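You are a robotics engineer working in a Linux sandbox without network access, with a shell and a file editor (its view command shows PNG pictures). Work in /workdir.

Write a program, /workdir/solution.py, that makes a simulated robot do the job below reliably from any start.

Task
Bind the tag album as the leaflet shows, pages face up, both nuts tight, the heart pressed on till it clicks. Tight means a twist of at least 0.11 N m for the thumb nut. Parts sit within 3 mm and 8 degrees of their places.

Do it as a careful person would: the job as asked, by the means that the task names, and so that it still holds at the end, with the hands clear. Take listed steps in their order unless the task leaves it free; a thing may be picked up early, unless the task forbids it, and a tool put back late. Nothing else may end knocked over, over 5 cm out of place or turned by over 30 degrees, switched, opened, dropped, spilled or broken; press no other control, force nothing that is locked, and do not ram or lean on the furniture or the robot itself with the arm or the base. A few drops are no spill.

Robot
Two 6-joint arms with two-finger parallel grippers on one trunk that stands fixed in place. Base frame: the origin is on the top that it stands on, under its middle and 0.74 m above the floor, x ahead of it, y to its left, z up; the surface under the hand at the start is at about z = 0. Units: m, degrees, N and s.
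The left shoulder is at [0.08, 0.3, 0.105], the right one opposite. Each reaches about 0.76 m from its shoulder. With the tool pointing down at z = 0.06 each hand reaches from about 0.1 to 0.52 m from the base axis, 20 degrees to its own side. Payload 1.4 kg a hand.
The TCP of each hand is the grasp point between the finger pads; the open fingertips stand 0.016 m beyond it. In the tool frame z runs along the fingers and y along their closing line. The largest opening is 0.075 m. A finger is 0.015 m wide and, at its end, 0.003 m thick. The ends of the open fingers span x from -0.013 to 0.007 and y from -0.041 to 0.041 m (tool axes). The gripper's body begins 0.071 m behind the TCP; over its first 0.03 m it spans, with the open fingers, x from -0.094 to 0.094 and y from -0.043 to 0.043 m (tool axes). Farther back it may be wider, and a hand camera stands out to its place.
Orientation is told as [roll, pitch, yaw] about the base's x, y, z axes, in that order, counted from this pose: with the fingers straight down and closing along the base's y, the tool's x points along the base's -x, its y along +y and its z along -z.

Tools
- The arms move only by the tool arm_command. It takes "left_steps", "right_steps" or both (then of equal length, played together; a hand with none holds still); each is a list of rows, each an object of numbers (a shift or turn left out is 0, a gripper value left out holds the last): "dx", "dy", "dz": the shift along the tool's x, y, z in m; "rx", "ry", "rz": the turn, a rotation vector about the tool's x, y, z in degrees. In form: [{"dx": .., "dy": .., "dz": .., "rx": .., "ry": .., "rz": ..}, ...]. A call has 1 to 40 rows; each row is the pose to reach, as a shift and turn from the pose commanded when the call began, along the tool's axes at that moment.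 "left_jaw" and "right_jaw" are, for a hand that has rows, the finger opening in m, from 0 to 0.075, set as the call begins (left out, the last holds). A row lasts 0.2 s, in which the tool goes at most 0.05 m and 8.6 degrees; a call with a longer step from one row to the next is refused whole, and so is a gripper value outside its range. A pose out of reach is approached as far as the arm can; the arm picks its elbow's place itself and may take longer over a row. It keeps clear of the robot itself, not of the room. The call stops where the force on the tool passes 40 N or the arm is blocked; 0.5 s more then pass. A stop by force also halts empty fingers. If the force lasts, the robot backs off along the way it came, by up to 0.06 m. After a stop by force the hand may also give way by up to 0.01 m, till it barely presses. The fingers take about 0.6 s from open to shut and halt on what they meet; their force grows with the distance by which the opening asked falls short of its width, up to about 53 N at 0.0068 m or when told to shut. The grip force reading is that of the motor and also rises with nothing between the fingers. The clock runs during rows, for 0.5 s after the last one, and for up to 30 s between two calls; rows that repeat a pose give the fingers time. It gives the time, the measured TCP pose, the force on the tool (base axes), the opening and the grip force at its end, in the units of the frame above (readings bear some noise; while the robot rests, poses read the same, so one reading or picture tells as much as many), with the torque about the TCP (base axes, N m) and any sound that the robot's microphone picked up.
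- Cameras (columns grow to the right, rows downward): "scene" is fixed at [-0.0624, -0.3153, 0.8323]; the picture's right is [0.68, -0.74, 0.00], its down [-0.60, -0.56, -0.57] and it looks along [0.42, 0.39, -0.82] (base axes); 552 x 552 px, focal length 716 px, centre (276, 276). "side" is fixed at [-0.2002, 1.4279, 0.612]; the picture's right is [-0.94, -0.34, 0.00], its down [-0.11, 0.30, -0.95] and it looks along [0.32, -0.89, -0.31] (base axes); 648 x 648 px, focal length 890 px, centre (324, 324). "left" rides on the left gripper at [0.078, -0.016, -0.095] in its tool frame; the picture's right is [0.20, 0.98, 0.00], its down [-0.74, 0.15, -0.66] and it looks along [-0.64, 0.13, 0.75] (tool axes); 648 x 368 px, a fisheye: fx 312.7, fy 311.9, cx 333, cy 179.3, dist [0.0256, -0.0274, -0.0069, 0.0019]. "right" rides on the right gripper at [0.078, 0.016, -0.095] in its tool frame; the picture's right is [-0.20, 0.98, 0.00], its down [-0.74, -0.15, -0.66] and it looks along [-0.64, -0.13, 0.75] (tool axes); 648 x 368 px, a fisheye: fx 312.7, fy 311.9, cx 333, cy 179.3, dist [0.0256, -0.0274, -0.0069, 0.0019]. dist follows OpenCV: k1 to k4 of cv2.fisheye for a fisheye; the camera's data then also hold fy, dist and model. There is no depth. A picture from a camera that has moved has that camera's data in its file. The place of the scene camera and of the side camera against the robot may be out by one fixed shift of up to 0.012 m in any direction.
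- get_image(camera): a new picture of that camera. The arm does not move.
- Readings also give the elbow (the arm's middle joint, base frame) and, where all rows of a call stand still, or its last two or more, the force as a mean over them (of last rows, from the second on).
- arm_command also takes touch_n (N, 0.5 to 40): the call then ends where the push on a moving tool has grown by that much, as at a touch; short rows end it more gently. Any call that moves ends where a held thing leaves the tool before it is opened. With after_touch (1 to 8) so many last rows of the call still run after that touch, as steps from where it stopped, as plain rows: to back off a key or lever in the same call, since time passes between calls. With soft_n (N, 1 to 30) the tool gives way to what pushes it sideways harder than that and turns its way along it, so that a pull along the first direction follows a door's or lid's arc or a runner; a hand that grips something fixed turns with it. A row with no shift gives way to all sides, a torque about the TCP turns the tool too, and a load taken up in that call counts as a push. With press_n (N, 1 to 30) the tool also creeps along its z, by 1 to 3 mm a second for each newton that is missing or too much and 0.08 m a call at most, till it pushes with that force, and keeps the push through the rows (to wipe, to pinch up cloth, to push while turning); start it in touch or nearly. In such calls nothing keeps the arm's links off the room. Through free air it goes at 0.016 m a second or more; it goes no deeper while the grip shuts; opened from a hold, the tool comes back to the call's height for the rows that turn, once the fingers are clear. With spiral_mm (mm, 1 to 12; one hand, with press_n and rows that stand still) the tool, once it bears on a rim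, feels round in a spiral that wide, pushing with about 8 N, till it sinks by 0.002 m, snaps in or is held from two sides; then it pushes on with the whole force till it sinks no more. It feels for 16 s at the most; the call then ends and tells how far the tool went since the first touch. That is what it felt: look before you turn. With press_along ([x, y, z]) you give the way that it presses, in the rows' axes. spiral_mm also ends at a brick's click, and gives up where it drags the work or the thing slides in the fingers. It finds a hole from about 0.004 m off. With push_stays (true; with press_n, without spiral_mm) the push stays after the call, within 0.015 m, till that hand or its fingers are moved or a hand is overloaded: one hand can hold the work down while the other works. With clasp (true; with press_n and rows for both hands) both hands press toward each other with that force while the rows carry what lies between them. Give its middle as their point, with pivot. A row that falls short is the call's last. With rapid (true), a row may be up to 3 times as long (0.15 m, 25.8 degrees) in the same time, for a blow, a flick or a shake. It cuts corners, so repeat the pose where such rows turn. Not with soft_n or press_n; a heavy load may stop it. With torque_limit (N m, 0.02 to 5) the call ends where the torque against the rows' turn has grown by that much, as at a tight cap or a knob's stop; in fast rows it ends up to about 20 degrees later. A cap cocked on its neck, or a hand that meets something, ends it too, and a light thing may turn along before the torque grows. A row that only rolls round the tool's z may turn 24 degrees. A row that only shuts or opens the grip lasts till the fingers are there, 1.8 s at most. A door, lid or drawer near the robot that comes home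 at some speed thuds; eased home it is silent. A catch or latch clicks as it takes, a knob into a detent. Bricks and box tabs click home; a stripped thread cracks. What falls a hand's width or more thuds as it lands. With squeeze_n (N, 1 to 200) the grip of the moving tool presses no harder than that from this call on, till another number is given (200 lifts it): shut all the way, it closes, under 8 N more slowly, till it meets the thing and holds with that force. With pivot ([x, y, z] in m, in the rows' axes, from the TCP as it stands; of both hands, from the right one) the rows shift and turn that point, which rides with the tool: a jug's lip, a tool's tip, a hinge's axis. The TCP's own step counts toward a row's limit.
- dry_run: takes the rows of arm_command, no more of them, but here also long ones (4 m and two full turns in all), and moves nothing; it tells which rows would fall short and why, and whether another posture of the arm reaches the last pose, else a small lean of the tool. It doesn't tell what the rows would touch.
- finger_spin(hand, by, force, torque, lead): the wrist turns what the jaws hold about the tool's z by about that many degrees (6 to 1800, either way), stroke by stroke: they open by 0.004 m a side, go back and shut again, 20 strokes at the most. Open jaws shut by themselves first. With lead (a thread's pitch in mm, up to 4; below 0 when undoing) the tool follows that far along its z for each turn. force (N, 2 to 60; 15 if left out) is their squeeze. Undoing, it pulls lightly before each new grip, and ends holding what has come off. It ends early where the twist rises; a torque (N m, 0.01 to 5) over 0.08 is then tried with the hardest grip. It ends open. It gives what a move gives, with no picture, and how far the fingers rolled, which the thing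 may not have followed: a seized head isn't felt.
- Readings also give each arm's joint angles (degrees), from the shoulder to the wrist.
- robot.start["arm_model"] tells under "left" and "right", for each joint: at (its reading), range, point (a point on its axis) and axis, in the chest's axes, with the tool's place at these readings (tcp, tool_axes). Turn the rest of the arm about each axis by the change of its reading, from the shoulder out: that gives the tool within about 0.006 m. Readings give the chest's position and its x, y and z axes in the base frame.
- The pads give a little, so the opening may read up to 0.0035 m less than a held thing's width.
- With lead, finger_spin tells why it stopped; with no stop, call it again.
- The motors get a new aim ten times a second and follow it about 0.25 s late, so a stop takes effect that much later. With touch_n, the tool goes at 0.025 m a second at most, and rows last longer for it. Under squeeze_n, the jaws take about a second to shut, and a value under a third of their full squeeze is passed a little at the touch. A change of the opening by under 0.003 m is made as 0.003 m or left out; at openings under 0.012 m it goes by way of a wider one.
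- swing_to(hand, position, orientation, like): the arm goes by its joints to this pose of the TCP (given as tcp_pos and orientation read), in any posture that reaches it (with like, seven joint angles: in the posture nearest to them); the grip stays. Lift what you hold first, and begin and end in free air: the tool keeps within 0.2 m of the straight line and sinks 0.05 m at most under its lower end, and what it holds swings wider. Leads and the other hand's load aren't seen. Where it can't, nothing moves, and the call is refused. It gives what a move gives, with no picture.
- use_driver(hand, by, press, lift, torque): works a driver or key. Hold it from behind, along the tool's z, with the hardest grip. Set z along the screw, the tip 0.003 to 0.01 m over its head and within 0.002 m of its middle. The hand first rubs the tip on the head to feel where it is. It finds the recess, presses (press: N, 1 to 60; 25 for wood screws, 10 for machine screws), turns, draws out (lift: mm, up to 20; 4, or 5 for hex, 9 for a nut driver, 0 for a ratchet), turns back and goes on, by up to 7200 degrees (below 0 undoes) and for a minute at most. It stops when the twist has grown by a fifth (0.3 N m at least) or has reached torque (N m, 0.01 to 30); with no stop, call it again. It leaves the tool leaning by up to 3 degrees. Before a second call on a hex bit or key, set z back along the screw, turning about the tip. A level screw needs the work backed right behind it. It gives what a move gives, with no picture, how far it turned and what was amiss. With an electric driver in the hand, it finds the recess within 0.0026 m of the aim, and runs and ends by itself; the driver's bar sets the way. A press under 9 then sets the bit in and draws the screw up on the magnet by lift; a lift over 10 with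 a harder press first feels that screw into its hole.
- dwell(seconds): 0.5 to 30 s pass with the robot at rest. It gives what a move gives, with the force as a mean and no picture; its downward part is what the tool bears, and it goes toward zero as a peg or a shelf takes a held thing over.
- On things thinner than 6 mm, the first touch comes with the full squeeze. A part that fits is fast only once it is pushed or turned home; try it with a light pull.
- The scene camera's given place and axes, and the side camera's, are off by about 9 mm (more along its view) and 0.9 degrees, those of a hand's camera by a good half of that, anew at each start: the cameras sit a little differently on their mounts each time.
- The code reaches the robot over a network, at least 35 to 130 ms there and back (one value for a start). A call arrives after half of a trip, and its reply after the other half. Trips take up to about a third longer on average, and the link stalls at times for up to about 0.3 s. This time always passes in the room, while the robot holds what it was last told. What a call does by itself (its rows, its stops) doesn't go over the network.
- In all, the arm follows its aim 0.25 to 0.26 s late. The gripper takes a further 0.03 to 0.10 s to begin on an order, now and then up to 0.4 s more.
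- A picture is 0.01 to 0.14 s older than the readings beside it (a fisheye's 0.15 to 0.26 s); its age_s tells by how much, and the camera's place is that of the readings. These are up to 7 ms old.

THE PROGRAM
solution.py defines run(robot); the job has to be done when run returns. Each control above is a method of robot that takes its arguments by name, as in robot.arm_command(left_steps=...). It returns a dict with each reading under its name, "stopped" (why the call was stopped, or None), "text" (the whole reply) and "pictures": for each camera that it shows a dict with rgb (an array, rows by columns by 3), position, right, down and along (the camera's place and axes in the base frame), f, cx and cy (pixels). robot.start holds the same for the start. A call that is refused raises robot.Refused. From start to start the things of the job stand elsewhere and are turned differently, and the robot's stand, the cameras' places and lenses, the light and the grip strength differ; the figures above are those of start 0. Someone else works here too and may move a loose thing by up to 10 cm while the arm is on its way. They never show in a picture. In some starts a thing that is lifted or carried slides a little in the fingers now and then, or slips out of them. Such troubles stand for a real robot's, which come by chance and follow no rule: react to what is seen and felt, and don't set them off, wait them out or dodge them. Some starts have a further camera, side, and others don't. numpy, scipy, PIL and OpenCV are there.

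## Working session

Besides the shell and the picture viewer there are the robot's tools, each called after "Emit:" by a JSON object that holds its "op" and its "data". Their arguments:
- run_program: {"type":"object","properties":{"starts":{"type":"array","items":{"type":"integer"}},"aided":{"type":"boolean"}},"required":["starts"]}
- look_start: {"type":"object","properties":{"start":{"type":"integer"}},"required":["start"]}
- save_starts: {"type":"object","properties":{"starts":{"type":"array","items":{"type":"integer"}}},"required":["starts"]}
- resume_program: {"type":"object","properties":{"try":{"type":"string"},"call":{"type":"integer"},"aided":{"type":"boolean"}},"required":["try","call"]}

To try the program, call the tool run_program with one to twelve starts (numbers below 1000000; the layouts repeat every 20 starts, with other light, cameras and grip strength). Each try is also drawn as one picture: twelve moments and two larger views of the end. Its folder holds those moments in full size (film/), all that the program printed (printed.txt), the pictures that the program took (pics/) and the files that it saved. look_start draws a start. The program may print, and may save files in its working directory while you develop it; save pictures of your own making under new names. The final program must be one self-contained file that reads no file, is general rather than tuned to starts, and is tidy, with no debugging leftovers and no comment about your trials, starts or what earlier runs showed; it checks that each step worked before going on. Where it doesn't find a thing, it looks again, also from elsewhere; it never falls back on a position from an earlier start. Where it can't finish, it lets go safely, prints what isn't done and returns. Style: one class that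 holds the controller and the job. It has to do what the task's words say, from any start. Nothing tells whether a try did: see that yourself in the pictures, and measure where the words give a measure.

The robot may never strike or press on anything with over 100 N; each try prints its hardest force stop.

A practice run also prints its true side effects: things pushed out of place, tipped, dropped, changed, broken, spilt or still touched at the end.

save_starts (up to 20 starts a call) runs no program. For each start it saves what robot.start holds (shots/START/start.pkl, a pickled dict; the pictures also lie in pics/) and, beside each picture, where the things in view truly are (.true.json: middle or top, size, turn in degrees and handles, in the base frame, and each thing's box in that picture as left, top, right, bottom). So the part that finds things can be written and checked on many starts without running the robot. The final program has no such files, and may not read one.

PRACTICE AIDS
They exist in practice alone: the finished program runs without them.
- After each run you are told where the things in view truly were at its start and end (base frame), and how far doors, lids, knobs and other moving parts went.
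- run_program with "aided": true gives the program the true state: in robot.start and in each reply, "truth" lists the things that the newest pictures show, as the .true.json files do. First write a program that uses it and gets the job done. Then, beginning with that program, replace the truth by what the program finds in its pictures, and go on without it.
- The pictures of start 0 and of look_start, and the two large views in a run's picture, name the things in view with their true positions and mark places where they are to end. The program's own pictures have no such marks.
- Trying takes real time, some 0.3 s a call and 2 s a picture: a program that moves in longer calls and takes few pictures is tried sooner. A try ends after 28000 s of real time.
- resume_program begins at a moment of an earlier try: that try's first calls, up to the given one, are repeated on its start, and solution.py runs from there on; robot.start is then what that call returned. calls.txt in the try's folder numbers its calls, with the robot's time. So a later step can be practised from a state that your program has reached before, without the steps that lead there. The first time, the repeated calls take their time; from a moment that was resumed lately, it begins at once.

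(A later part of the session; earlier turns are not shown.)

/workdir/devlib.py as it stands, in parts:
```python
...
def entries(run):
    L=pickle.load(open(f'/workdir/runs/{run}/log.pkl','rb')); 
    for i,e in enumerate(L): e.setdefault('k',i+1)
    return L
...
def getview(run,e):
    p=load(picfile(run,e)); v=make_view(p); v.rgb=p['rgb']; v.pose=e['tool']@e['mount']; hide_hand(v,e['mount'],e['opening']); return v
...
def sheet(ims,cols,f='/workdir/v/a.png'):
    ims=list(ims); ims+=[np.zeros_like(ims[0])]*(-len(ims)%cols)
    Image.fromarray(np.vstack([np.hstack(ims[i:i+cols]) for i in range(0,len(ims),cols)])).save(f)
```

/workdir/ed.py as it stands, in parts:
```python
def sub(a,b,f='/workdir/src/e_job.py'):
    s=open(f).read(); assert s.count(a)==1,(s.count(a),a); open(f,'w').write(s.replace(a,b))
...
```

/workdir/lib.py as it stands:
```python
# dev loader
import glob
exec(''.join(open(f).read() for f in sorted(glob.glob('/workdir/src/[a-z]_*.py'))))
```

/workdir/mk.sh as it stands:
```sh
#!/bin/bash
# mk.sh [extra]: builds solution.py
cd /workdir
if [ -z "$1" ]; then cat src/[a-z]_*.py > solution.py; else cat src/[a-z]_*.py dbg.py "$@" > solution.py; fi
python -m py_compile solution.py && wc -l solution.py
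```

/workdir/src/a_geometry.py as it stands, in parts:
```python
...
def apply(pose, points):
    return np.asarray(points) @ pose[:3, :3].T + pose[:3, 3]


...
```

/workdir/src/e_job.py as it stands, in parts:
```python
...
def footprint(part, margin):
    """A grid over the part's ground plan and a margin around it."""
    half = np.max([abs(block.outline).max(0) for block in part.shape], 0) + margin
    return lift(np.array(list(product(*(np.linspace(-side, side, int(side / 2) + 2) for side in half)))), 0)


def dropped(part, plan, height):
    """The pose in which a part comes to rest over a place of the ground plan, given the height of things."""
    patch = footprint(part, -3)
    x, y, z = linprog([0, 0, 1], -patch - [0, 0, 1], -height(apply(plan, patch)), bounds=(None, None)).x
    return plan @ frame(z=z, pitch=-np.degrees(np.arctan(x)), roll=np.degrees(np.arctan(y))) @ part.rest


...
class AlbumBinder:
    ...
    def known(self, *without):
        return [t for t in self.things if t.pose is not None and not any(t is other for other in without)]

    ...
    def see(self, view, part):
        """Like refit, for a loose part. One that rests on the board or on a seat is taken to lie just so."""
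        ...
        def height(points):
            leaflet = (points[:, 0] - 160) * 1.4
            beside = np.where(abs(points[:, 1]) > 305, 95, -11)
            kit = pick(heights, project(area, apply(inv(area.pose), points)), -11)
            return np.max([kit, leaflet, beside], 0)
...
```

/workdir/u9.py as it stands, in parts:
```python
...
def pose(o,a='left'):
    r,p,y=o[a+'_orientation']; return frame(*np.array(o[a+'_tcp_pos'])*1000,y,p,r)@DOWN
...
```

```bash
cd /workdir; sed -n 401,820p src/e_job.py; cat src/f_run.py
```

```text
            share = self.see(view, part)
            same = [t for t in self.known(part) if t.shape is part.shape and norm(gap(t.pose, part.pose)[:2]) < 8
                    and abs(t.pose[2, 3] - part.pose[2, 3]) < 3]
            doubts = sum(norm(gap(pose, part.pose)[:3]) < 3 for pose in part.missed)
            return 0 if same or part.pose[0, 3] > 156 else share * .8 ** doubts

        height, camera, poses = self.terrain(part), view.pose[:3, 3], list(part.likely)
        for masks in [self.known(part, self.board)] + [[]] * anywhere:
            for pose in spot(view, part.shape, part.rest, part.headings, masks, overhead(0, 0, 380, 620, 1.5)):
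                plan = pose @ inv(part.rest)
                for level in (-11, 0, SEAT, 15, 22, 29, 36):
                    x, y, _ = plan[:3, 3] + (camera - plan[:3, 3]) * level / (camera[2] - part.shape[-1].high)
                    place = frame(x, y, 0, heading(plan))
                    lying = dropped(part, place, height)
                    if abs(lying[2, 3] - part.rest[2, 3] - level) < 4.5:
                        poses.append(lying)
                    if level == 0 and tilt(lying @ inv(part.rest)) > 2:
                        poses.append(pose)
        return self.choose(part, poses, judge) > 0

    def survey(self, parts, anywhere=True):
        """Looks over the board, from one place after another, till all these parts are found."""
        for places in (((40, 90), (20, -40)), ((-70, 170), (110, 0), (-90, -20), (90, 210))):
            for arm, (x, y) in product(self.arms, places):
                if all(part.pose is not None for part in parts) and len(arm.sightings) > 1:
                    continue
                try:
                    view = self.lookout(arm, x, y * arm.side)
                except Setback:
                    continue
                for part in parts:
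                    if part.pose is None:
                        self.search(view, part, anywhere)

    # ---- planning

    def terrain(self, part):
        """A function that tells how high the things, other than this part, stand at given points."""
        area = overhead(0, 0, 400, 660, 1)
        drawing = draw(area, self.known(part))
        heights = cv2.dilate(drawing.heights[drawing.faces], np.ones((3, 3)))

        def height(points):
            leaflet = (points[:, 0] - 160) * 1.4
            beside = np.where(abs(points[:, 1]) > 305, 95, -11)
            kit = pick(heights, project(area, apply(inv(area.pose), points)), -11)
            return np.max([kit, leaflet, beside], 0)
        return height

    def free_stands(self, part):
        """Those of its stands where nothing else is in the part's way."""
        height, patch = self.terrain(part), footprint(part, 11)
        return [stand for stand in part.stands
                if height(apply(stand, patch)).max() < (stand @ inv(part.rest))[2, 3] + .5]

    def reaches(self, arm, tool, room):
        """Whether the arm has this many degrees to spare at a pose and just above it."""
        read = self.as_read(arm, tool)
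        return read is not None and all(leeway(arm.chain, inverse(arm.chain, raised(read, up))) > room for up in (0, 25))

    def keeps_clear(self, arm, tool, opening):
        """Whether the way to a pose, and a little around it, keeps the robot clear of itself."""
        self.clear_for(arm)
        read, margin = self.as_read(arm, tool), 6 + max(0, opening - arm.opening) / 2
        try:
            poses = self.route(arm, read)[1:]
        except Setback:
            return False
        around = [frame(-6) @ read, read @ frame(y=margin), read @ frame(y=-margin)]
        poses += around + [raised(pose, 30) for pose in around]
        return 'every row is in reach' in self.robot.dry_run(**self.rows(arm, poses))['text']

    def sweep(self, arm, seat):
        """The longest run of headings, clockwise, through which the arm can roll the tool over a nut's seat."""
        def tool(yaw):
            return seat @ frame(z=24, yaw=yaw) @ DOWN

        outward = apply(self.origin, seat[:3, 3]) - arm.chain.points[0]
        middle = np.degrees(np.arctan2(outward[1], outward[0])) - heading(self.origin)
        runs = groupby(middle - 7.5 * np.arange(-15, 16), lambda yaw: self.reaches(arm, tool(yaw), 2))
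        run = max((list(yaws) for reached, yaws in runs if reached), key=len, default=[])
        while run and not all(self.keeps_clear(arm, tool(yaw), 36) for yaw in (run[0], run[len(run) // 2], run[-1])):
            run = run[2:-2]
        return np.array(run)

    def way(self, part, start, ends, choice, opening, arms):
        """An arm, a grip and one of the ends with which the part can be carried from the start."""
        height, hand, tried = self.terrain(part), hand_points(opening), set()
        for room, (number, grip) in product((12, 4), enumerate(choice)):
            points = apply(start @ grip, hand)
            if (points[:, 2] - height(points)).min() < .3:
                continue
            for arm in arms:
                if (arm.name, number) in tried or not self.reaches(arm, start @ grip, room):
                    continue
                end = next((end for end in ends if self.reaches(arm, end @ grip, room)), None)
                if end is not None:
                    if all(self.keeps_clear(arm, place @ grip, opening) for place in (start, end)):
                        return arm, grip, end
                    tried.add((arm.name, number))
        return None

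    # ---- handling

    def take(self, arm, part, grip, rise=22):
        """Looks at the part once more, grips it and lifts it."""
        self.travel(arm, self.as_read(arm, raised(part.pose @ grip, 25)), part.width + OPEN_BY)
        for _ in range(5):
            view = self.look(arm)
            if not self.see(view, part):
                part.missed.append(part.pose)
                self.search(view, part)
                raise Setback(f'the {part.name} is not where it was seen')
            miss = untwist(inv(self.tool(arm)) @ part.pose @ grip)
            if norm(miss[:2]) < 1.2 and abs(miss[2]) < .7:
                break
            self.move(arm, part.pose @ grip, .8)
        self.command(arm, [arm.aim] * 6, 0, squeeze_n=SQUEEZE)
        tool = self.tool(arm)
        middle = apply(inv(tool) @ part.pose, apply(grip, [0, 0, TIP - 3]))
        arm.held, arm.source, arm.engaged = part, part.pose, None if rise else part.pose
        arm.grip = inv(part.pose) @ tool @ frame(y=middle[1])  # the fingers have centred it
        if rise:
            self.move(arm, raised(tool, rise))
        self.look(arm)

    def regrip(self, part, goal):
        """Grips a part that hangs on the posts, without lifting it. Gives the arm."""
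        way = self.way(part, part.pose, [goal], part.grips, part.width + OPEN_BY, self.arms)
        if way is None:
            raise Setback(f'the {part.name} is out of reach')
        self.take(way[0], part, way[1], 0)
        return way[0]

    def release(self, arm, place, spread):
        """Opens the fingers a little, lifts them clear and checks on the part."""
        part, arm.held = arm.held, None
        self.command(arm, [arm.aim] * 4, part.width + 12)
        self.move(arm, raised(self.tool(arm), 35), .5, 12)
        self.check(arm, part, place, spread)

    def check(self, arm, part, place, spread):
        """Sees how a part lies that should be at this place, within the spread."""
        part.pose = place
        view = self.look(arm, part)
        if not (self.choose(part, [place, *part.likely], lambda: self.refit(view, part, spread, (6, 4, 3, 2, 2))) > .65
                or self.choose(part, [place], lambda: self.refit(view, part, spread, FAR) or self.follow(view, part))
                or self.search(view, part)):
            raise Setback(f'the {part.name} is not where it was put')

    def lay_by(self, arm, stand):
        """Puts the held part down on a stand."""
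        lowest = apply(stand @ arm.grip, hand_points(arm.held.width + 12))[:, 2].min()
        down = raised(stand @ arm.grip, max(.5, 1 - lowest))
        self.travel(arm, self.as_read(arm, raised(down, 15)))
        self.command(arm, self.approach(arm, down, 4) + [self.as_read(arm, down)] * 2, touch_n=6)
        self.release(arm, stand, arm.held.spread)

    def fetch(self, part, ends, choice, arms):
        """Takes the part with a grip that suits one of the ends, by way of a stand if need be."""
        opening = part.width + OPEN_BY
        way = self.way(part, part.pose, ends, choice, opening, arms)
        if way is None:
            for stand in self.free_stands(part):
                detour = (self.way(part, stand, ends, choice, opening, arms)
                          and self.way(part, part.pose, [stand], part.grips, opening, self.arms))
                if detour:
                    self.take(detour[0], part, detour[1])
                    self.lay_by(detour[0], stand)
                    way = self.way(part, part.pose, ends, choice, opening, arms)
                    break
        if way is None:
            raise Setback(f'the {part.name} is out of reach')
        arm, grip, goal = way
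        self.take(arm, part, grip)
        return arm, goal

    def bring(self, arm, goal):
        """Carries the held part to a little above the goal, and looks."""
        self.travel(arm, self.as_read(arm, raised(goal, 10) @ arm.grip))
        return self.look(arm)

    def align(self, arm, goal, within=.6):
        """Brings the held part to the goal, in free air."""
        for attempt in range(8):
            self.move(arm, goal @ arm.grip)
            self.look(arm)
            beside, above = misfit(arm.held, goal)
            if beside < within + .06 * attempt and abs(above) < 1.3:
                return
        raise Setback(f'the {arm.held.name} does not come to rest over its place')

    def insert(self, arm, hover, drop, enough):
        """Aligns the held part in the air and lowers it, till it has gone down far enough to be in."""
        for _ in range(4):
            self.align(arm, hover)
            self.guide(arm, raised(hover, -drop))
            if misfit(arm.held, hover)[1] < -enough:
                return
            self.move(arm, raised(self.tool(arm), 6), .5)
        raise Setback(f'the {arm.held.name} does not go into its place')

    def thread(self, arm, goal):
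        """Dips the held part past the posts' ledge. Where it catches, it is lifted and dipped a little aside."""
        over, under = (raised(goal, LEDGE + rise - goal[2, 3]) for rise in (2.5, -5.5))
        for number, (x, y) in enumerate(DIPS):
            if hangs(arm.held) < LEDGE - 1.2:
                return
            if number:
                self.guide(arm, frame(x, y) @ over)
            self.guide(arm, frame(x, y) @ under)
        raise Setback(f'the {arm.held.name} catches on the posts')

    def lower(self, arm, goal, floor):
        """Slides the held part down the posts, till it lies or the fingertips are down to the floor."""
        for _ in range(4):
            tips = apply(goal @ arm.grip, hand_points(arm.held.width))[:, 2].min()
            low = raised(goal, max(0, floor - tips))
            if abs(misfit(arm.held, low)[1]) < 2.2:
                return
            self.guide(arm, low, 4)
        raise Setback(f'the {arm.held.name} jams on the posts')

    def press(self, part, goal, place, force):
        """Presses with the shut fingers on a place of a part that is almost home."""
        touches = grips((0, 45, -45, 90, -90), [place[1]], (0, -12, -24), [place[2]], place[0])
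        way = self.way(part, goal, [goal], touches, 0, self.arms)
        if way is None:
            raise Setback(f'the {part.name} is out of reach')
        arm, touch, _ = way
        over = raised(goal @ touch, max(0, misfit(part, goal)[1]) + 2)
        self.travel(arm, self.as_read(arm, raised(over, 15)), 0)
        self.look(arm, part)
        self.move(arm, over)
        self.push(arm, force)
        self.move(arm, raised(goal @ touch, 38), .5)
        self.command(arm, [arm.aim] * 3, 45)
        self.check(arm, part, goal, GUIDED)

    def start_thread(self, arm, tip):
        """Sets the held nut on a post's tip. Once the thread has taken it, lifting it would lift the album."""
        self.bring(arm, raised(tip, 10))
        self.align(arm, raised(tip, 10), .7)
        arm.engaged = tip
        for _ in range(3):
            self.guide(arm, raised(tip, -1.5))
            beside, above = misfit(arm.held, tip)
            if beside < 1.6 and above < 2:
                break

    def roll(self, arm, seat, headings, heights):
        """Rows that roll the tool over a nut's seat, each ahead by what the joints' friction holds back."""
        reads = [self.as_read(arm, seat @ frame(z=z, yaw=yaw) @ DOWN) for yaw, z in zip(headings, heights)]
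        joints = np.array([inverse(arm.chain, read) for read in reads])
        ahead = JOINT_LAG * np.tanh(np.gradient(np.degrees(joints), axis=0) / .15)
        return [nudge(read, forward(arm.chain, at)[1] @ step) for read, at, step in zip(reads, joints, ahead)]

    def straddle(self, arm, nut, seat, yaw):
        """Brings the open fingers round a nut on its post, with their tips above the cover's label."""
        for attempt in range(6):
            view, before = self.look(arm, nut), nut.pose
            nut.pose = seat @ frame(z=(inv(seat) @ before)[2, 3])
            if not self.refit(view, nut, THREADED, (8, 5, 3, 2, 2)):
                nut.pose = None
                raise Setback('the thumb nut has come off its post')
            tool = seat @ frame(z=TIP + max(nut.pose[2, 3] - seat[2, 3] + 4, COVER_LABEL + 1.8), yaw=yaw) @ DOWN
            miss = gap(self.tool(arm), tool)
            if norm(miss[:2]) < 1.3 + .1 * attempt and abs(miss[2]) < 1.1 + .1 * attempt:
                return
            self.move(arm, tool, .8)
        raise Setback('the fingers do not come to rest round the thumb nut')

    def stroke(self, arm, nut, seat, headings):
        """Turns the gripped nut, lets go and rolls back. Gives the twist at the end of the turn."""
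        height = self.tool(arm)[2, 3] - seat[2, 3]
        reply = self.command(arm, self.roll(arm, seat, headings, height - np.linspace(.3, 1, len(headings))))
        arm.held = None
        self.command(arm, [arm.aim] * 3, nut.width + 14)
        if reply['stopped']:
            raise Setback(f"the {arm.name} arm was stopped: {reply['stopped']}")
        hop = 3 * np.sin(np.linspace(.1, np.pi, len(headings))) ** .3
        self.settle(arm, self.roll(arm, seat, headings[::-1], height + hop), .8)
        return reply[arm.name + '_wrist_torque'][2]

    # ---- the steps

    def stack(self, part, level):
        """Puts a strip or a sheet on the posts, with its foot at this height."""
        is_strip = part.width < 20
        places = [frame(POSTS[0, 0], 0, level, yaw) for yaw in (0, 180)] if is_strip else [frame(z=level)]
        ends = [self.posts.pose @ place for place in places]
        goal, lying = min(ends, key=lambda end: misfit(part, end)[0]), min(level + 4, LEDGE - 1)
        if misfit(part, goal)[0] > 3 or hangs(part) > POST_TOP - 3:
            arm, goal = self.fetch(part, ends, part.grips, self.arms)
            caught = [raised(goal, LEDGE - level - abs(roll) * .7) @ frame(roll=roll) for roll in (0, 7, -7)]
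            part.likely = [goal, raised(goal, POST_TOP - level), *caught]
            hover = raised(goal, POST_TOP + 2.5 - level)
            self.bring(arm, hover)
            self.insert(arm, hover, 7.2, 4.5)
        elif hangs(part) > lying:
            arm = self.regrip(part, goal)
        else:
            arm = None
        if arm:
            arm.engaged = goal
            self.thread(arm, goal)
            self.lower(arm, goal, level + 6 if is_strip else level - 3)
            self.release(arm, goal, GUIDED)
        if misfit(part, goal)[0] > 2.5 or hangs(part) > lying:
            raise Setback(f'the {part.name} does not lie flat on the stack')
        part.pose = goal if is_strip else frame(*part.pose[:2, 3], level, heading(part.pose))

    def fasten(self, nut, post):
        """Sets a nut on a post and screws it down till it is tight."""
        seat = frame(*apply(self.posts.pose, post)[:2], STACK_TOP)
        sweeps = {arm.name: self.sweep(arm, seat) for arm in self.arms}
        arms = sorted(self.arms, key=lambda arm: -len(sweeps[arm.name]))
        arms = [arm for arm in arms if len(sweeps[arm.name]) > max(6, .6 * len(sweeps[arms[0].name]))]
        if not arms:
            raise Setback('the post is out of reach')
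        if misfit(nut, seat)[0] < 3:
            arm, headings = arms[0], sweeps[arms[0].name]
            self.clear_for(arm)
            self.travel(arm, self.as_read(arm, nut.pose @ frame(z=45, yaw=headings[0]) @ DOWN), nut.width + 14)
        else:
            arm, _ = self.fetch(nut, [seat @ frame(yaw=yaw) for yaw in (0, 90, -90, 180)], nut.grips[:12], arms)
            headings = sweeps[arm.name]
            arm.grip = frame(yaw=headings[0] - heading(arm.grip @ DOWN)) @ arm.grip  # the nut is round
            nut.likely = [raised(seat, rise) for rise in (POST_TOP - 1 - STACK_TOP, 3, 0)]
            self.start_thread(arm, nut.likely[0])
            self.stroke(arm, nut, seat, headings)
        twists, squeeze, height = [.08] * 3, 40, np.inf
        for _ in range(450 // len(headings)):
            self.straddle(arm, nut, seat, headings[0])
            before, height = height, misfit(nut, seat)[1]
            tight = np.array(twists[-2:]) - np.median(twists[:-2]) >= TIGHT
            if height < 2 and tight.all():
                self.move(arm, raised(self.tool(arm), 35), .5, 12)
                return
            squeeze += 5 * (before < .5 and not tight[-1])
            self.command(arm, [arm.aim] * 6, 0, squeeze_n=squeeze if height < 3.5 else SQUEEZE)
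            twists.append(self.stroke(arm, nut, seat, headings))
        raise Setback('the thumb nut does not come tight')

    def pin(self, heart):
        """Sets the heart's peg into the cover's slot and presses it on."""
        slot = frame(*SLOT, SHEET + COVER_LABEL)
        goal = self.cover.pose @ slot
        if misfit(heart, goal)[0] > 3 or misfit(heart, goal)[1] > PEG - 1.5:
            arm, _ = self.fetch(heart, [goal], heart.grips[:10], self.arms)
            self.refit(self.bring(arm, raised(goal, PEG + 6)), self.cover, sigma(1, .3, .3, 1), (4, 3, 2))
            goal, self.clicked = self.cover.pose @ slot, False
            heart.likely = [goal, raised(goal, 3)]
            self.insert(arm, raised(goal, PEG + 3), 8, 4.6)
            arm.engaged = goal
            self.command(arm, [arm.aim] * 3, 0, squeeze_n=55)
            self.push(arm, PRESS)
            self.release(arm, goal, GUIDED)
        if not self.clicked:
            self.press(heart, goal, (0, 0, HEART_HEIGHT), PRESS)
        beside, above = misfit(heart, goal)
        if not self.clicked or beside > 2.5 or above > 2.5:
            raise Setback('the heart has not clicked home')

    def recover(self):
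        """Frees the hands and lifts them. A part that is on its posts or in its slot is let go there."""
        for arm in self.arms:
            part = arm.held
            if part and arm.opening < part.width - 6:
                arm.held = part.pose = None
            elif part and arm.engaged is not None:
                self.release(arm, arm.engaged, GUIDED)
            elif part:
                stands = [s for s in self.free_stands(part) if self.reaches(arm, s @ arm.grip, 3)]
                self.lay_by(arm, (stands + [arm.source])[0])
            if arm.read[2, 3] < TRAVEL_HEIGHT - 30:
                self.travel(arm, self.over(arm, arm.aim))

    def persist(self, step, part, *details):
        """Tries a step till it has worked."""
        for attempt in range(TRIES):
            try:
                if attempt:
                    self.recover()
                self.survey([part])
                if part.pose is None:
                    raise Setback(f'the {part.name} is nowhere to be seen')
                return step(part, *details)
            except (Setback, self.robot.Refused) as setback:
                print(f'Setback: {setback}.')
        raise Setback(f'the {part.name} could not be put in its place')

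    def withdraw(self):
        """Lets go of whatever is held and takes both hands aside."""
        for _ in range(TRIES):
            try:
                self.recover()
                for arm in self.arms:
                    self.park(arm)
                return
            except (Setback, self.robot.Refused) as setback:
                print(f'Setback: {setback}.')

    def run(self):
        steps = []
        for number, (strip, sheet) in enumerate(zip(self.strips, self.sheets)):
            level = SHEET + number * (STRIP + SHEET)
            steps += [(self.stack, strip, level), (self.stack, sheet, level + STRIP)]
        steps += [(self.fasten, nut, post) for nut, post in zip(self.nuts, POSTS)] + [(self.pin, self.heart)]
        try:
            self.find_board()
            self.survey([*self.nuts, self.heart], False)
            while steps:
                self.persist(*steps[0])
                del steps[0]
        except (Setback, self.robot.Refused) as setback:
            print(f'Stopping: {setback}.')
        self.withdraw()
        print('Not in place: ' + ', '.join(step[1].name for step in steps) + '.' if steps else 'The album is bound.')



def run(robot):
    AlbumBinder(robot).run()
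```

```bash
cd /workdir; cat dbg.py ex10.py ts.py ed.py st.sh st2.sh
```

```text
# ======== development only
import pickle as _pk, time as _tm, traceback as _tb
np.set_printoptions(precision=2,suppress=True,linewidth=200)
def overlay(rgb,view,things,s=2):
    im=cv2.resize(rgb,None,fx=s,fy=s,interpolation=cv2.INTER_CUBIC)
    d=draw(view,things,things); P=d.edges[:,:3]; seen=inv(view.pose); px=project(view,apply(seen,P)); n,l=normals(view,apply(seen,P),d.edges[:,3:6]@seen[:3,:3].T)
    a,b=pick(d.faces,px-1.6*n,1),pick(d.faces,px+1.6*n,1); ok=((a==d.edges[:,6])!=(b==d.edges[:,6]))&(a!=1)&(b!=1)
    for u,v in (px[ok]+.5)*s-.5: cv2.circle(im,(int(u*16),int(v*16)),12,(0,255,0),-1,cv2.LINE_AA,4)
    return im
LOG=[]
CALLS=[]
class Spy:
    def __init__(s,r): s.r=r; s.start=r.start; s.Refused=r.Refused; s.n=0; s.pic=None; s.truth=None; s.k=-1; s.t=0
    def __getattr__(s,k):
        f=getattr(s.r,k)
        def g(**kw):
            s.n+=1; o=f(**kw); s.t=o.get('t',s.t); s.last=o; CALLS.append((s.n,k,kw,{a:b for a,b in o.items() if a not in('pictures',)}))
            if k=='get_image': s.k+=1; s.truth=o.get('truth'); s.pic=list(o['pictures'].values())[0]
            elif k!='dry_run' and (o.get('stopped') or k!='arm_command' or 'sound' in o['text'].lower() or 'heard' in o['text'].lower()):
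                print('   [%d %s]'%(s.n,k),o.get('stopped'),'|',' / '.join(l for l in o['text'].split('\n') if not l.startswith(('left_','right_','chest','t:')))[:400])
            return o
        return g
_Setback=Setback
class Setback(_Setback):
    def __init__(s,m): super().__init__(m+' [%d]'%len(CALLS))
class Dev(AlbumBinder):
    def look(self,arm,unsure=None):
        pred=self.tool(arm); ok=False
        try:
            v=super().look(arm,unsure); ok=True; return v
        finally:
            now=self.tool(arm); e=gap(pred,now)
            LOG.append(dict(n=self.robot.n,k=self.robot.k,arm=arm.name,ok=ok,tool=now,pred=pred,mount=arm.mount,read=arm.read,joints=arm.joints,opening=arm.opening,origin=self.origin,
                poses=[t.pose for t in self.things],held=None if not arm.held else [t is arm.held for t in self.things].index(True),grip=arm.grip))
            if VERBOSE: print('  look',self.robot.n,arm.name,ok,'tcp',now[:3,3],'err',e[:3],np.degrees(e[3:]))
    def refit(self,view,part,spread,reaches=(10,6,3,2,2)):
        shift,(agree,),(visible,)=fit(view,self.known(),[part],part.pose,spread,reaches); share=agree/max(visible,1e-9); before=part.pose
        r=super().refit(view,part,spread,reaches)
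        if VERBOSE and (r or len(reaches)!=5): print('    refit %s share %.2f vis %.0f'%(getattr(part,'name','posts'),share,visible),(shift@before)[:3,3],Rotation.from_matrix((shift@before)[:3,:3]).as_euler('ZYX',degrees=True),self.versus(part) if r else '')
        if LOG and LOG[-1]['k']==self.robot.k: LOG[-1]['poses']=[t.pose for t in self.things]
        return r
    def take(self,arm,part,grip,*a):
        print('TAKE',self.robot.n,part.name,arm.name,'grip',grip[:3,3],Rotation.from_matrix((grip@DOWN)[:3,:3]).as_euler('ZYX',degrees=True))
        super().take(arm,part,grip,*a); print('  held: opening %.1f grip'%arm.opening,arm.grip[:3,3],Rotation.from_matrix((arm.grip@DOWN)[:3,:3]).as_euler('ZYX',degrees=True))
    def stroke(self,arm,nut,seat,headings):
        z=nut.pose[2,3]; r=super().stroke(arm,nut,seat,headings); print('  stroke',self.robot.n,arm.name,len(headings),'z %.1f twist %.2f'%(z,r)); return r
    def press(self,part,*a):
        print('PRESS',self.robot.n,part.name,misfit(part,a[0])); super().press(part,*a); print('  after',misfit(part,a[0]))
    def lay_by(self,arm,stand):
        print('LAYBY',self.robot.n,arm.held.name,stand[:3,3],heading(stand)); super().lay_by(arm,stand)
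    def persist(self,step,part,*d):
        print('== %s call %d t %.0f'%(part.name,self.robot.n,self.robot.t)); super().persist(step,part,*d)
    def search(self,view,part,*a):
        r=super().search(view,part,*a); print('  search',self.robot.n,part.name,(part.pose[:3,3],round(heading(part.pose)),round(tilt(part.pose@inv(part.rest)))) if r else None); return r
    def thread(self,arm,goal):
        n=self.robot.n; super().thread(arm,goal); print('  dips',(self.robot.n-n+2)//4)
    def versus(self,part):
        T=self.robot.truth
        if not T or not hasattr(part,'name'): return ''
        B=[t for t in self.robot.start['truth'] if 'board' in t['name']]
        if not B: return ''
        mid={'spine strip':2,'front cover':4.5,'thumb nut':6,'heart':2}.get(part.name,3.25)
        c=apply(part.pose,[0,0,mid])+np.r_[np.array(B[0]['centre'][:2])*1000,11]
        d=min((c-np.array(t['centre'])*1000 for t in T),key=norm)
        return 'vs %s'%d if norm(d)<8 else ''
VERBOSE=True
def run(robot):
    b=Dev(Spy(robot))
    try: main(b)
    except Exception: print(_tb.format_exc())
    finally: _pk.dump(LOG,open('log.pkl','wb')); _pk.dump(CALLS,open('calls.pkl','wb')); _pk.dump({k:v for k,v in b.__dict__.items() if k!='robot'},open('state.pkl','wb')); print('cpu',_tm.process_time(),'t',b.robot.t)
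VERBOSE=False
def main(b):
    b.run()
# ts.py RUN part_index n n ...: offline search
from devlib import *
import sys,time,pickle
run=sys.argv[1]; h=int(sys.argv[2]); E={e['n']:e for e in entries(run)}
for n in map(int,sys.argv[3:]):
    e=E[n]; v=getview(run,e); b=things(e); t=b.things[h]; t.pose=None; t0=time.time()
    r=b.search(v,t); P=t.pose
    print(n,r,None if P is None else (P[:3,3].round(1),Rotation.from_matrix((P@inv(t.rest))[:3,:3]).as_euler('ZYX',degrees=True).round(1),round(b.see(v,t),2)),'%.1fs'%(time.time()-t0))
def sub(a,b,f='/workdir/src/e_job.py'):
    s=open(f).read(); assert s.count(a)==1,(s.count(a),a); open(f,'w').write(s.replace(a,b))
def method(name,text,f='/workdir/src/e_job.py'):
    import re
    s=open(f).read(); m=re.search(r'^    def %s\(.*?(?=^    def |^    # ----|^    @static|^\S|\Z)'%name,s,re.S|re.M); assert m,name
    open(f,'w').write(s[:m.start()]+(text.strip('\n')+'\n\n' if text.strip() else '')+s[m.end():])
def func(name,text,f):
    import re
    s=open(f).read(); m=re.search(r'^def %s\(.*?(?=^def |^# ---|^class |^[A-Z_]+ = |\Z)'%name,s,re.S|re.M); assert m,name
    open(f,'w').write(s[:m.start()]+(text.strip('\n')+'\n\n\n' if text.strip() else '')+s[m.end():])
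#!/bin/bash
# st.sh RUN ex.py : debug build with the state of an earlier run inlined
cd /workdir; python -c "import sys;print('STATE=%r'%open('runs/$1/state.pkl','rb').read())" > /tmp/state_inline.py; ./mk.sh /tmp/state_inline.py rs.py $2
#!/bin/bash
# st2.sh RUN CALL ex.py : debug build with the state at a look of an earlier run inlined
cd /workdir; python - $1 $2 > /tmp/state_inline.py <<'P'
import sys,pickle
run,n=sys.argv[1],int(sys.argv[2])
S=pickle.load(open(f'runs/{run}/state.pkl','rb')); L=[e for e in pickle.load(open(f'runs/{run}/log.pkl','rb')) if e['n']<=n]
e=L[-1]
for t,p in zip(S['things'],e['poses']): t.pose=p
print('STATE=%r'%pickle.dumps(S)); print('LOOKS=%r'%pickle.dumps([{k:x[k] for k in('arm','tool','read','joints','held','grip','ok')} for x in L]))
P
cat rs.py rs2.py > /tmp/rs_all.py; ./mk.sh /tmp/state_inline.py /tmp/rs_all.py $3
```

```bash
cd /workdir; cp -r src src_v3; python - <<'P'
from ed import *
sub('''            share = self.see(view, part)
            same = [t for t in self.known(part) if t.shape is part.shape and norm(gap(t.pose, part.pose)[:2]) < 8
                    and abs(t.pose[2, 3] - part.pose[2, 3]) < 3]
            doubts = sum(norm(gap(pose, part.pose)[:3]) < 3 for pose in part.missed)
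            return 0 if same or part.pose[0, 3] > 156 else share * .8 ** doubts
''','''            share = self.see(view, part)
            base = apply(part.pose, footprint(part, -3))
            sunk = np.percentile(height(base) - base[:, 2], 65) > 2.5
            double = any(t.shape is part.shape and coincides(part, t) for t in self.known(part))
            doubts = sum(norm(gap(pose, part.pose)[:3]) < 3 for pose in part.missed)
            return 0 if sunk or double or part.pose[0, 3] > 156 else share * .8 ** doubts
''')
sub('''def dropped(part, plan, height):''','''def coincides(part, other):
    """Whether a part would take up much the same room as another of its kind."""
    inside = abs(apply(inv(other.pose) @ part.pose, footprint(part, 0))) < footprint(other, 3).max(0) + [0, 0, 5.5]
    return inside.all(1).mean() > .45


def dropped(part, plan, height):''')
P
./mk.sh ex10.py; cat devlib.py | head -60; python ts.py 033_start3 6 203; python ts.py 033_start15 5 63 65; grep -n "search\|Setback" runs/033_start6/printed.txt | head -20
```

```text
1517 solution.py
from lib import *
import pickle,json,glob
from PIL import Image
from tk import load
np.set_printoptions(precision=2,suppress=True,linewidth=200)
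exec(open('/workdir/dbg.py').read().split('LOG=[]')[0])
class FakeRobot:
    def __init__(s): s.start=pickle.load(open('/workdir/shots/0/start.pkl','rb'))
def binder(): return AlbumBinder(FakeRobot())
def entries(run):
    L=pickle.load(open(f'/workdir/runs/{run}/log.pkl','rb')); 
    for i,e in enumerate(L): e.setdefault('k',i+1)
    return L
def picfile(run,e):
    return sorted([f for f in glob.glob(f"/workdir/runs/{run}/pics/*.png") if '/000_' not in f],key=lambda f:int(f.split('/')[-1].split('_')[0]))[e['k']]
def getview(run,e):
    p=load(picfile(run,e)); v=make_view(p); v.rgb=p['rgb']; v.pose=e['tool']@e['mount']; hide_hand(v,e['mount'],e['opening']); return v
def things(e):
    b=binder()
    for t,p in zip(b.things,e['poses']): t.pose=p
    return b
def crop(v,X,r=40,out=300,im=None,s=1):
    u,w=np.round(project(v,apply(inv(v.pose),np.array([X],float)))[0]).astype(int)
    im=v.rgb if im is None else im
    P=np.pad(im,((400*s,400*s),(400*s,400*s),(0,0))); u=np.clip(u,-300,900); w=np.clip(w,-300,700)
    return cv2.resize(P[(w-r+400)*s:(w+r+400)*s,(u-r+400)*s:(u+r+400)*s],(out,out),interpolation=cv2.INTER_CUBIC)
def sheet(ims,cols,f='/workdir/v/a.png'):
    ims=list(ims); ims+=[np.zeros_like(ims[0])]*(-len(ims)%cols)
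    Image.fromarray(np.vstack([np.hstack(ims[i:i+cols]) for i in range(0,len(ims),cols)])).save(f)
203 True (array([-16.8,   3.1,  35.6]), array([0.9, 1.5, 2.5]), np.float64(0.93)) 3.9s
63 False None 3.5s
65 True (array([ -64.9, -244.4,   11.1]), array([-90. , -30.5,   0. ]), np.float64(0.56)) 3.4s
1:  search 5 thumb nut (array([-4.7 , 91.91,  0.  ]), 0)
2:  search 5 thumb nut None
3:  search 5 heart (array([117.44, -20.03,   5.28]), 67)
4:  search 7 thumb nut (array([129.67, -61.46,  -0.  ]), 0)
15:Setback: the right arm was stopped: stopped in row 8 (right hand): the held thing left the tool; the commanded pose is now the measured one [76].
16:  search 79 spine strip (array([ -56.02, -164.95,   -0.  ]), -82)
18:Setback: the spine strip is no longer where it was [84].
19:  search 88 spine strip (array([ -55.91, -165.03,    0.  ]), -82)
21:Setback: the spine strip is no longer where it was [93].
22:  search 97 spine strip (array([ -55.78, -165.01,    0.  ]), -82)
24:Setback: the spine strip is no longer where it was [102].
25:  search 106 spine strip (array([ -55.77, -164.87,   -0.  ]), -82)
27:Setback: the spine strip is no longer where it was [111].
28:  search 115 spine strip (array([ -55.82, -164.87,   -0.  ]), -82)
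30:Setback: the spine strip is no longer where it was [120].
```

```bash
cd /workdir; python ts.py 033_start6 6 79 88 97;  cat show2.py; python - <<'P'
from devlib import *
ims=[]
for run,n in (('033_start3',203),('033_start15',65)):
    e={e['n']:e for e in entries(run)}[n]; v=getview(run,e); ims.append(v.rgb)
sheet(ims,2)
P
```

```text
79 True (array([ -58.8, -152.8,    8. ]), array([-82.4,   0. ,  -0. ]), np.float64(0.92)) 3.3s
88 True (array([ -58.8, -152.9,    8. ]), array([-82.5,   0. ,  -0. ]), np.float64(0.94)) 3.4s
97 True (array([ -58.7, -152.9,    8. ]), array([-82.5,   0. ,  -0. ]), np.float64(0.93)) 3.2s
# show2.py RUN thing_index n n ... : close-ups (raw and overlay) around one thing or the tool
from devlib import *
import sys
run=sys.argv[1]; ti=int(sys.argv[2]); ns=list(map(int,sys.argv[3:])); E={e['n']:e for e in entries(run)}; o=[]
for n in ns:
    e=E[n]; v=getview(run,e); b=things(e); t=b.things[ti]
    X=apply(t.pose,[0,0,5]) if t.pose is not None else apply(e['tool'],[0,0,14])
    for im,s in ((None,1),(overlay(v.rgb,v,b.known(),3),3)):
        c=crop(v,X,62,372,im,s).copy(); cv2.putText(c,str(n),(5,20),0,.7,(255,0,0),2); o.append(c)
sheet(o,4)
```

View /workdir/v/a.png

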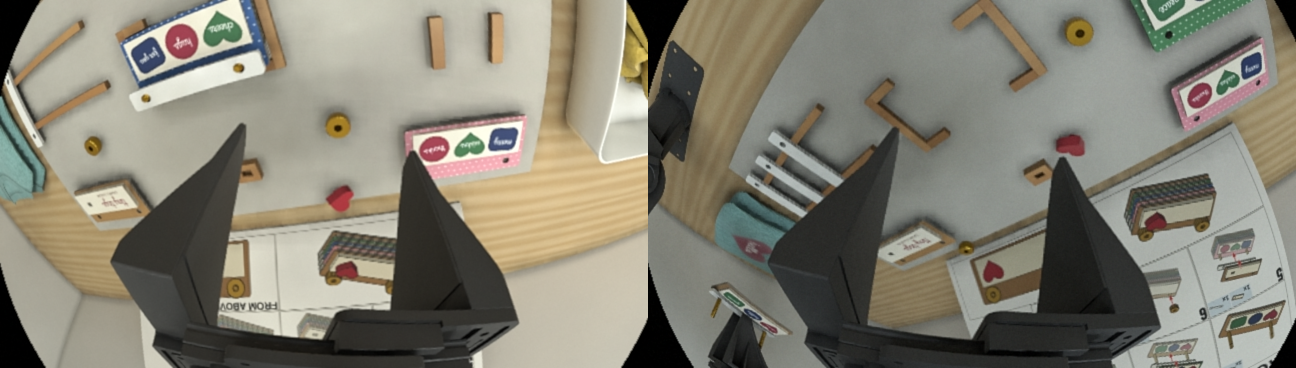

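```bash
cd /workdir; python - <<'P'
from ed import *
sub("return 0 if sunk or double or part.pose[0, 3] > 156 else share * .8 ** doubts","return 0 if share < .62 or sunk or double or part.pose[0, 3] > 156 else share * .8 ** doubts")
P
./mk.sh ex10.py
```

```text
1517 solution.py
```

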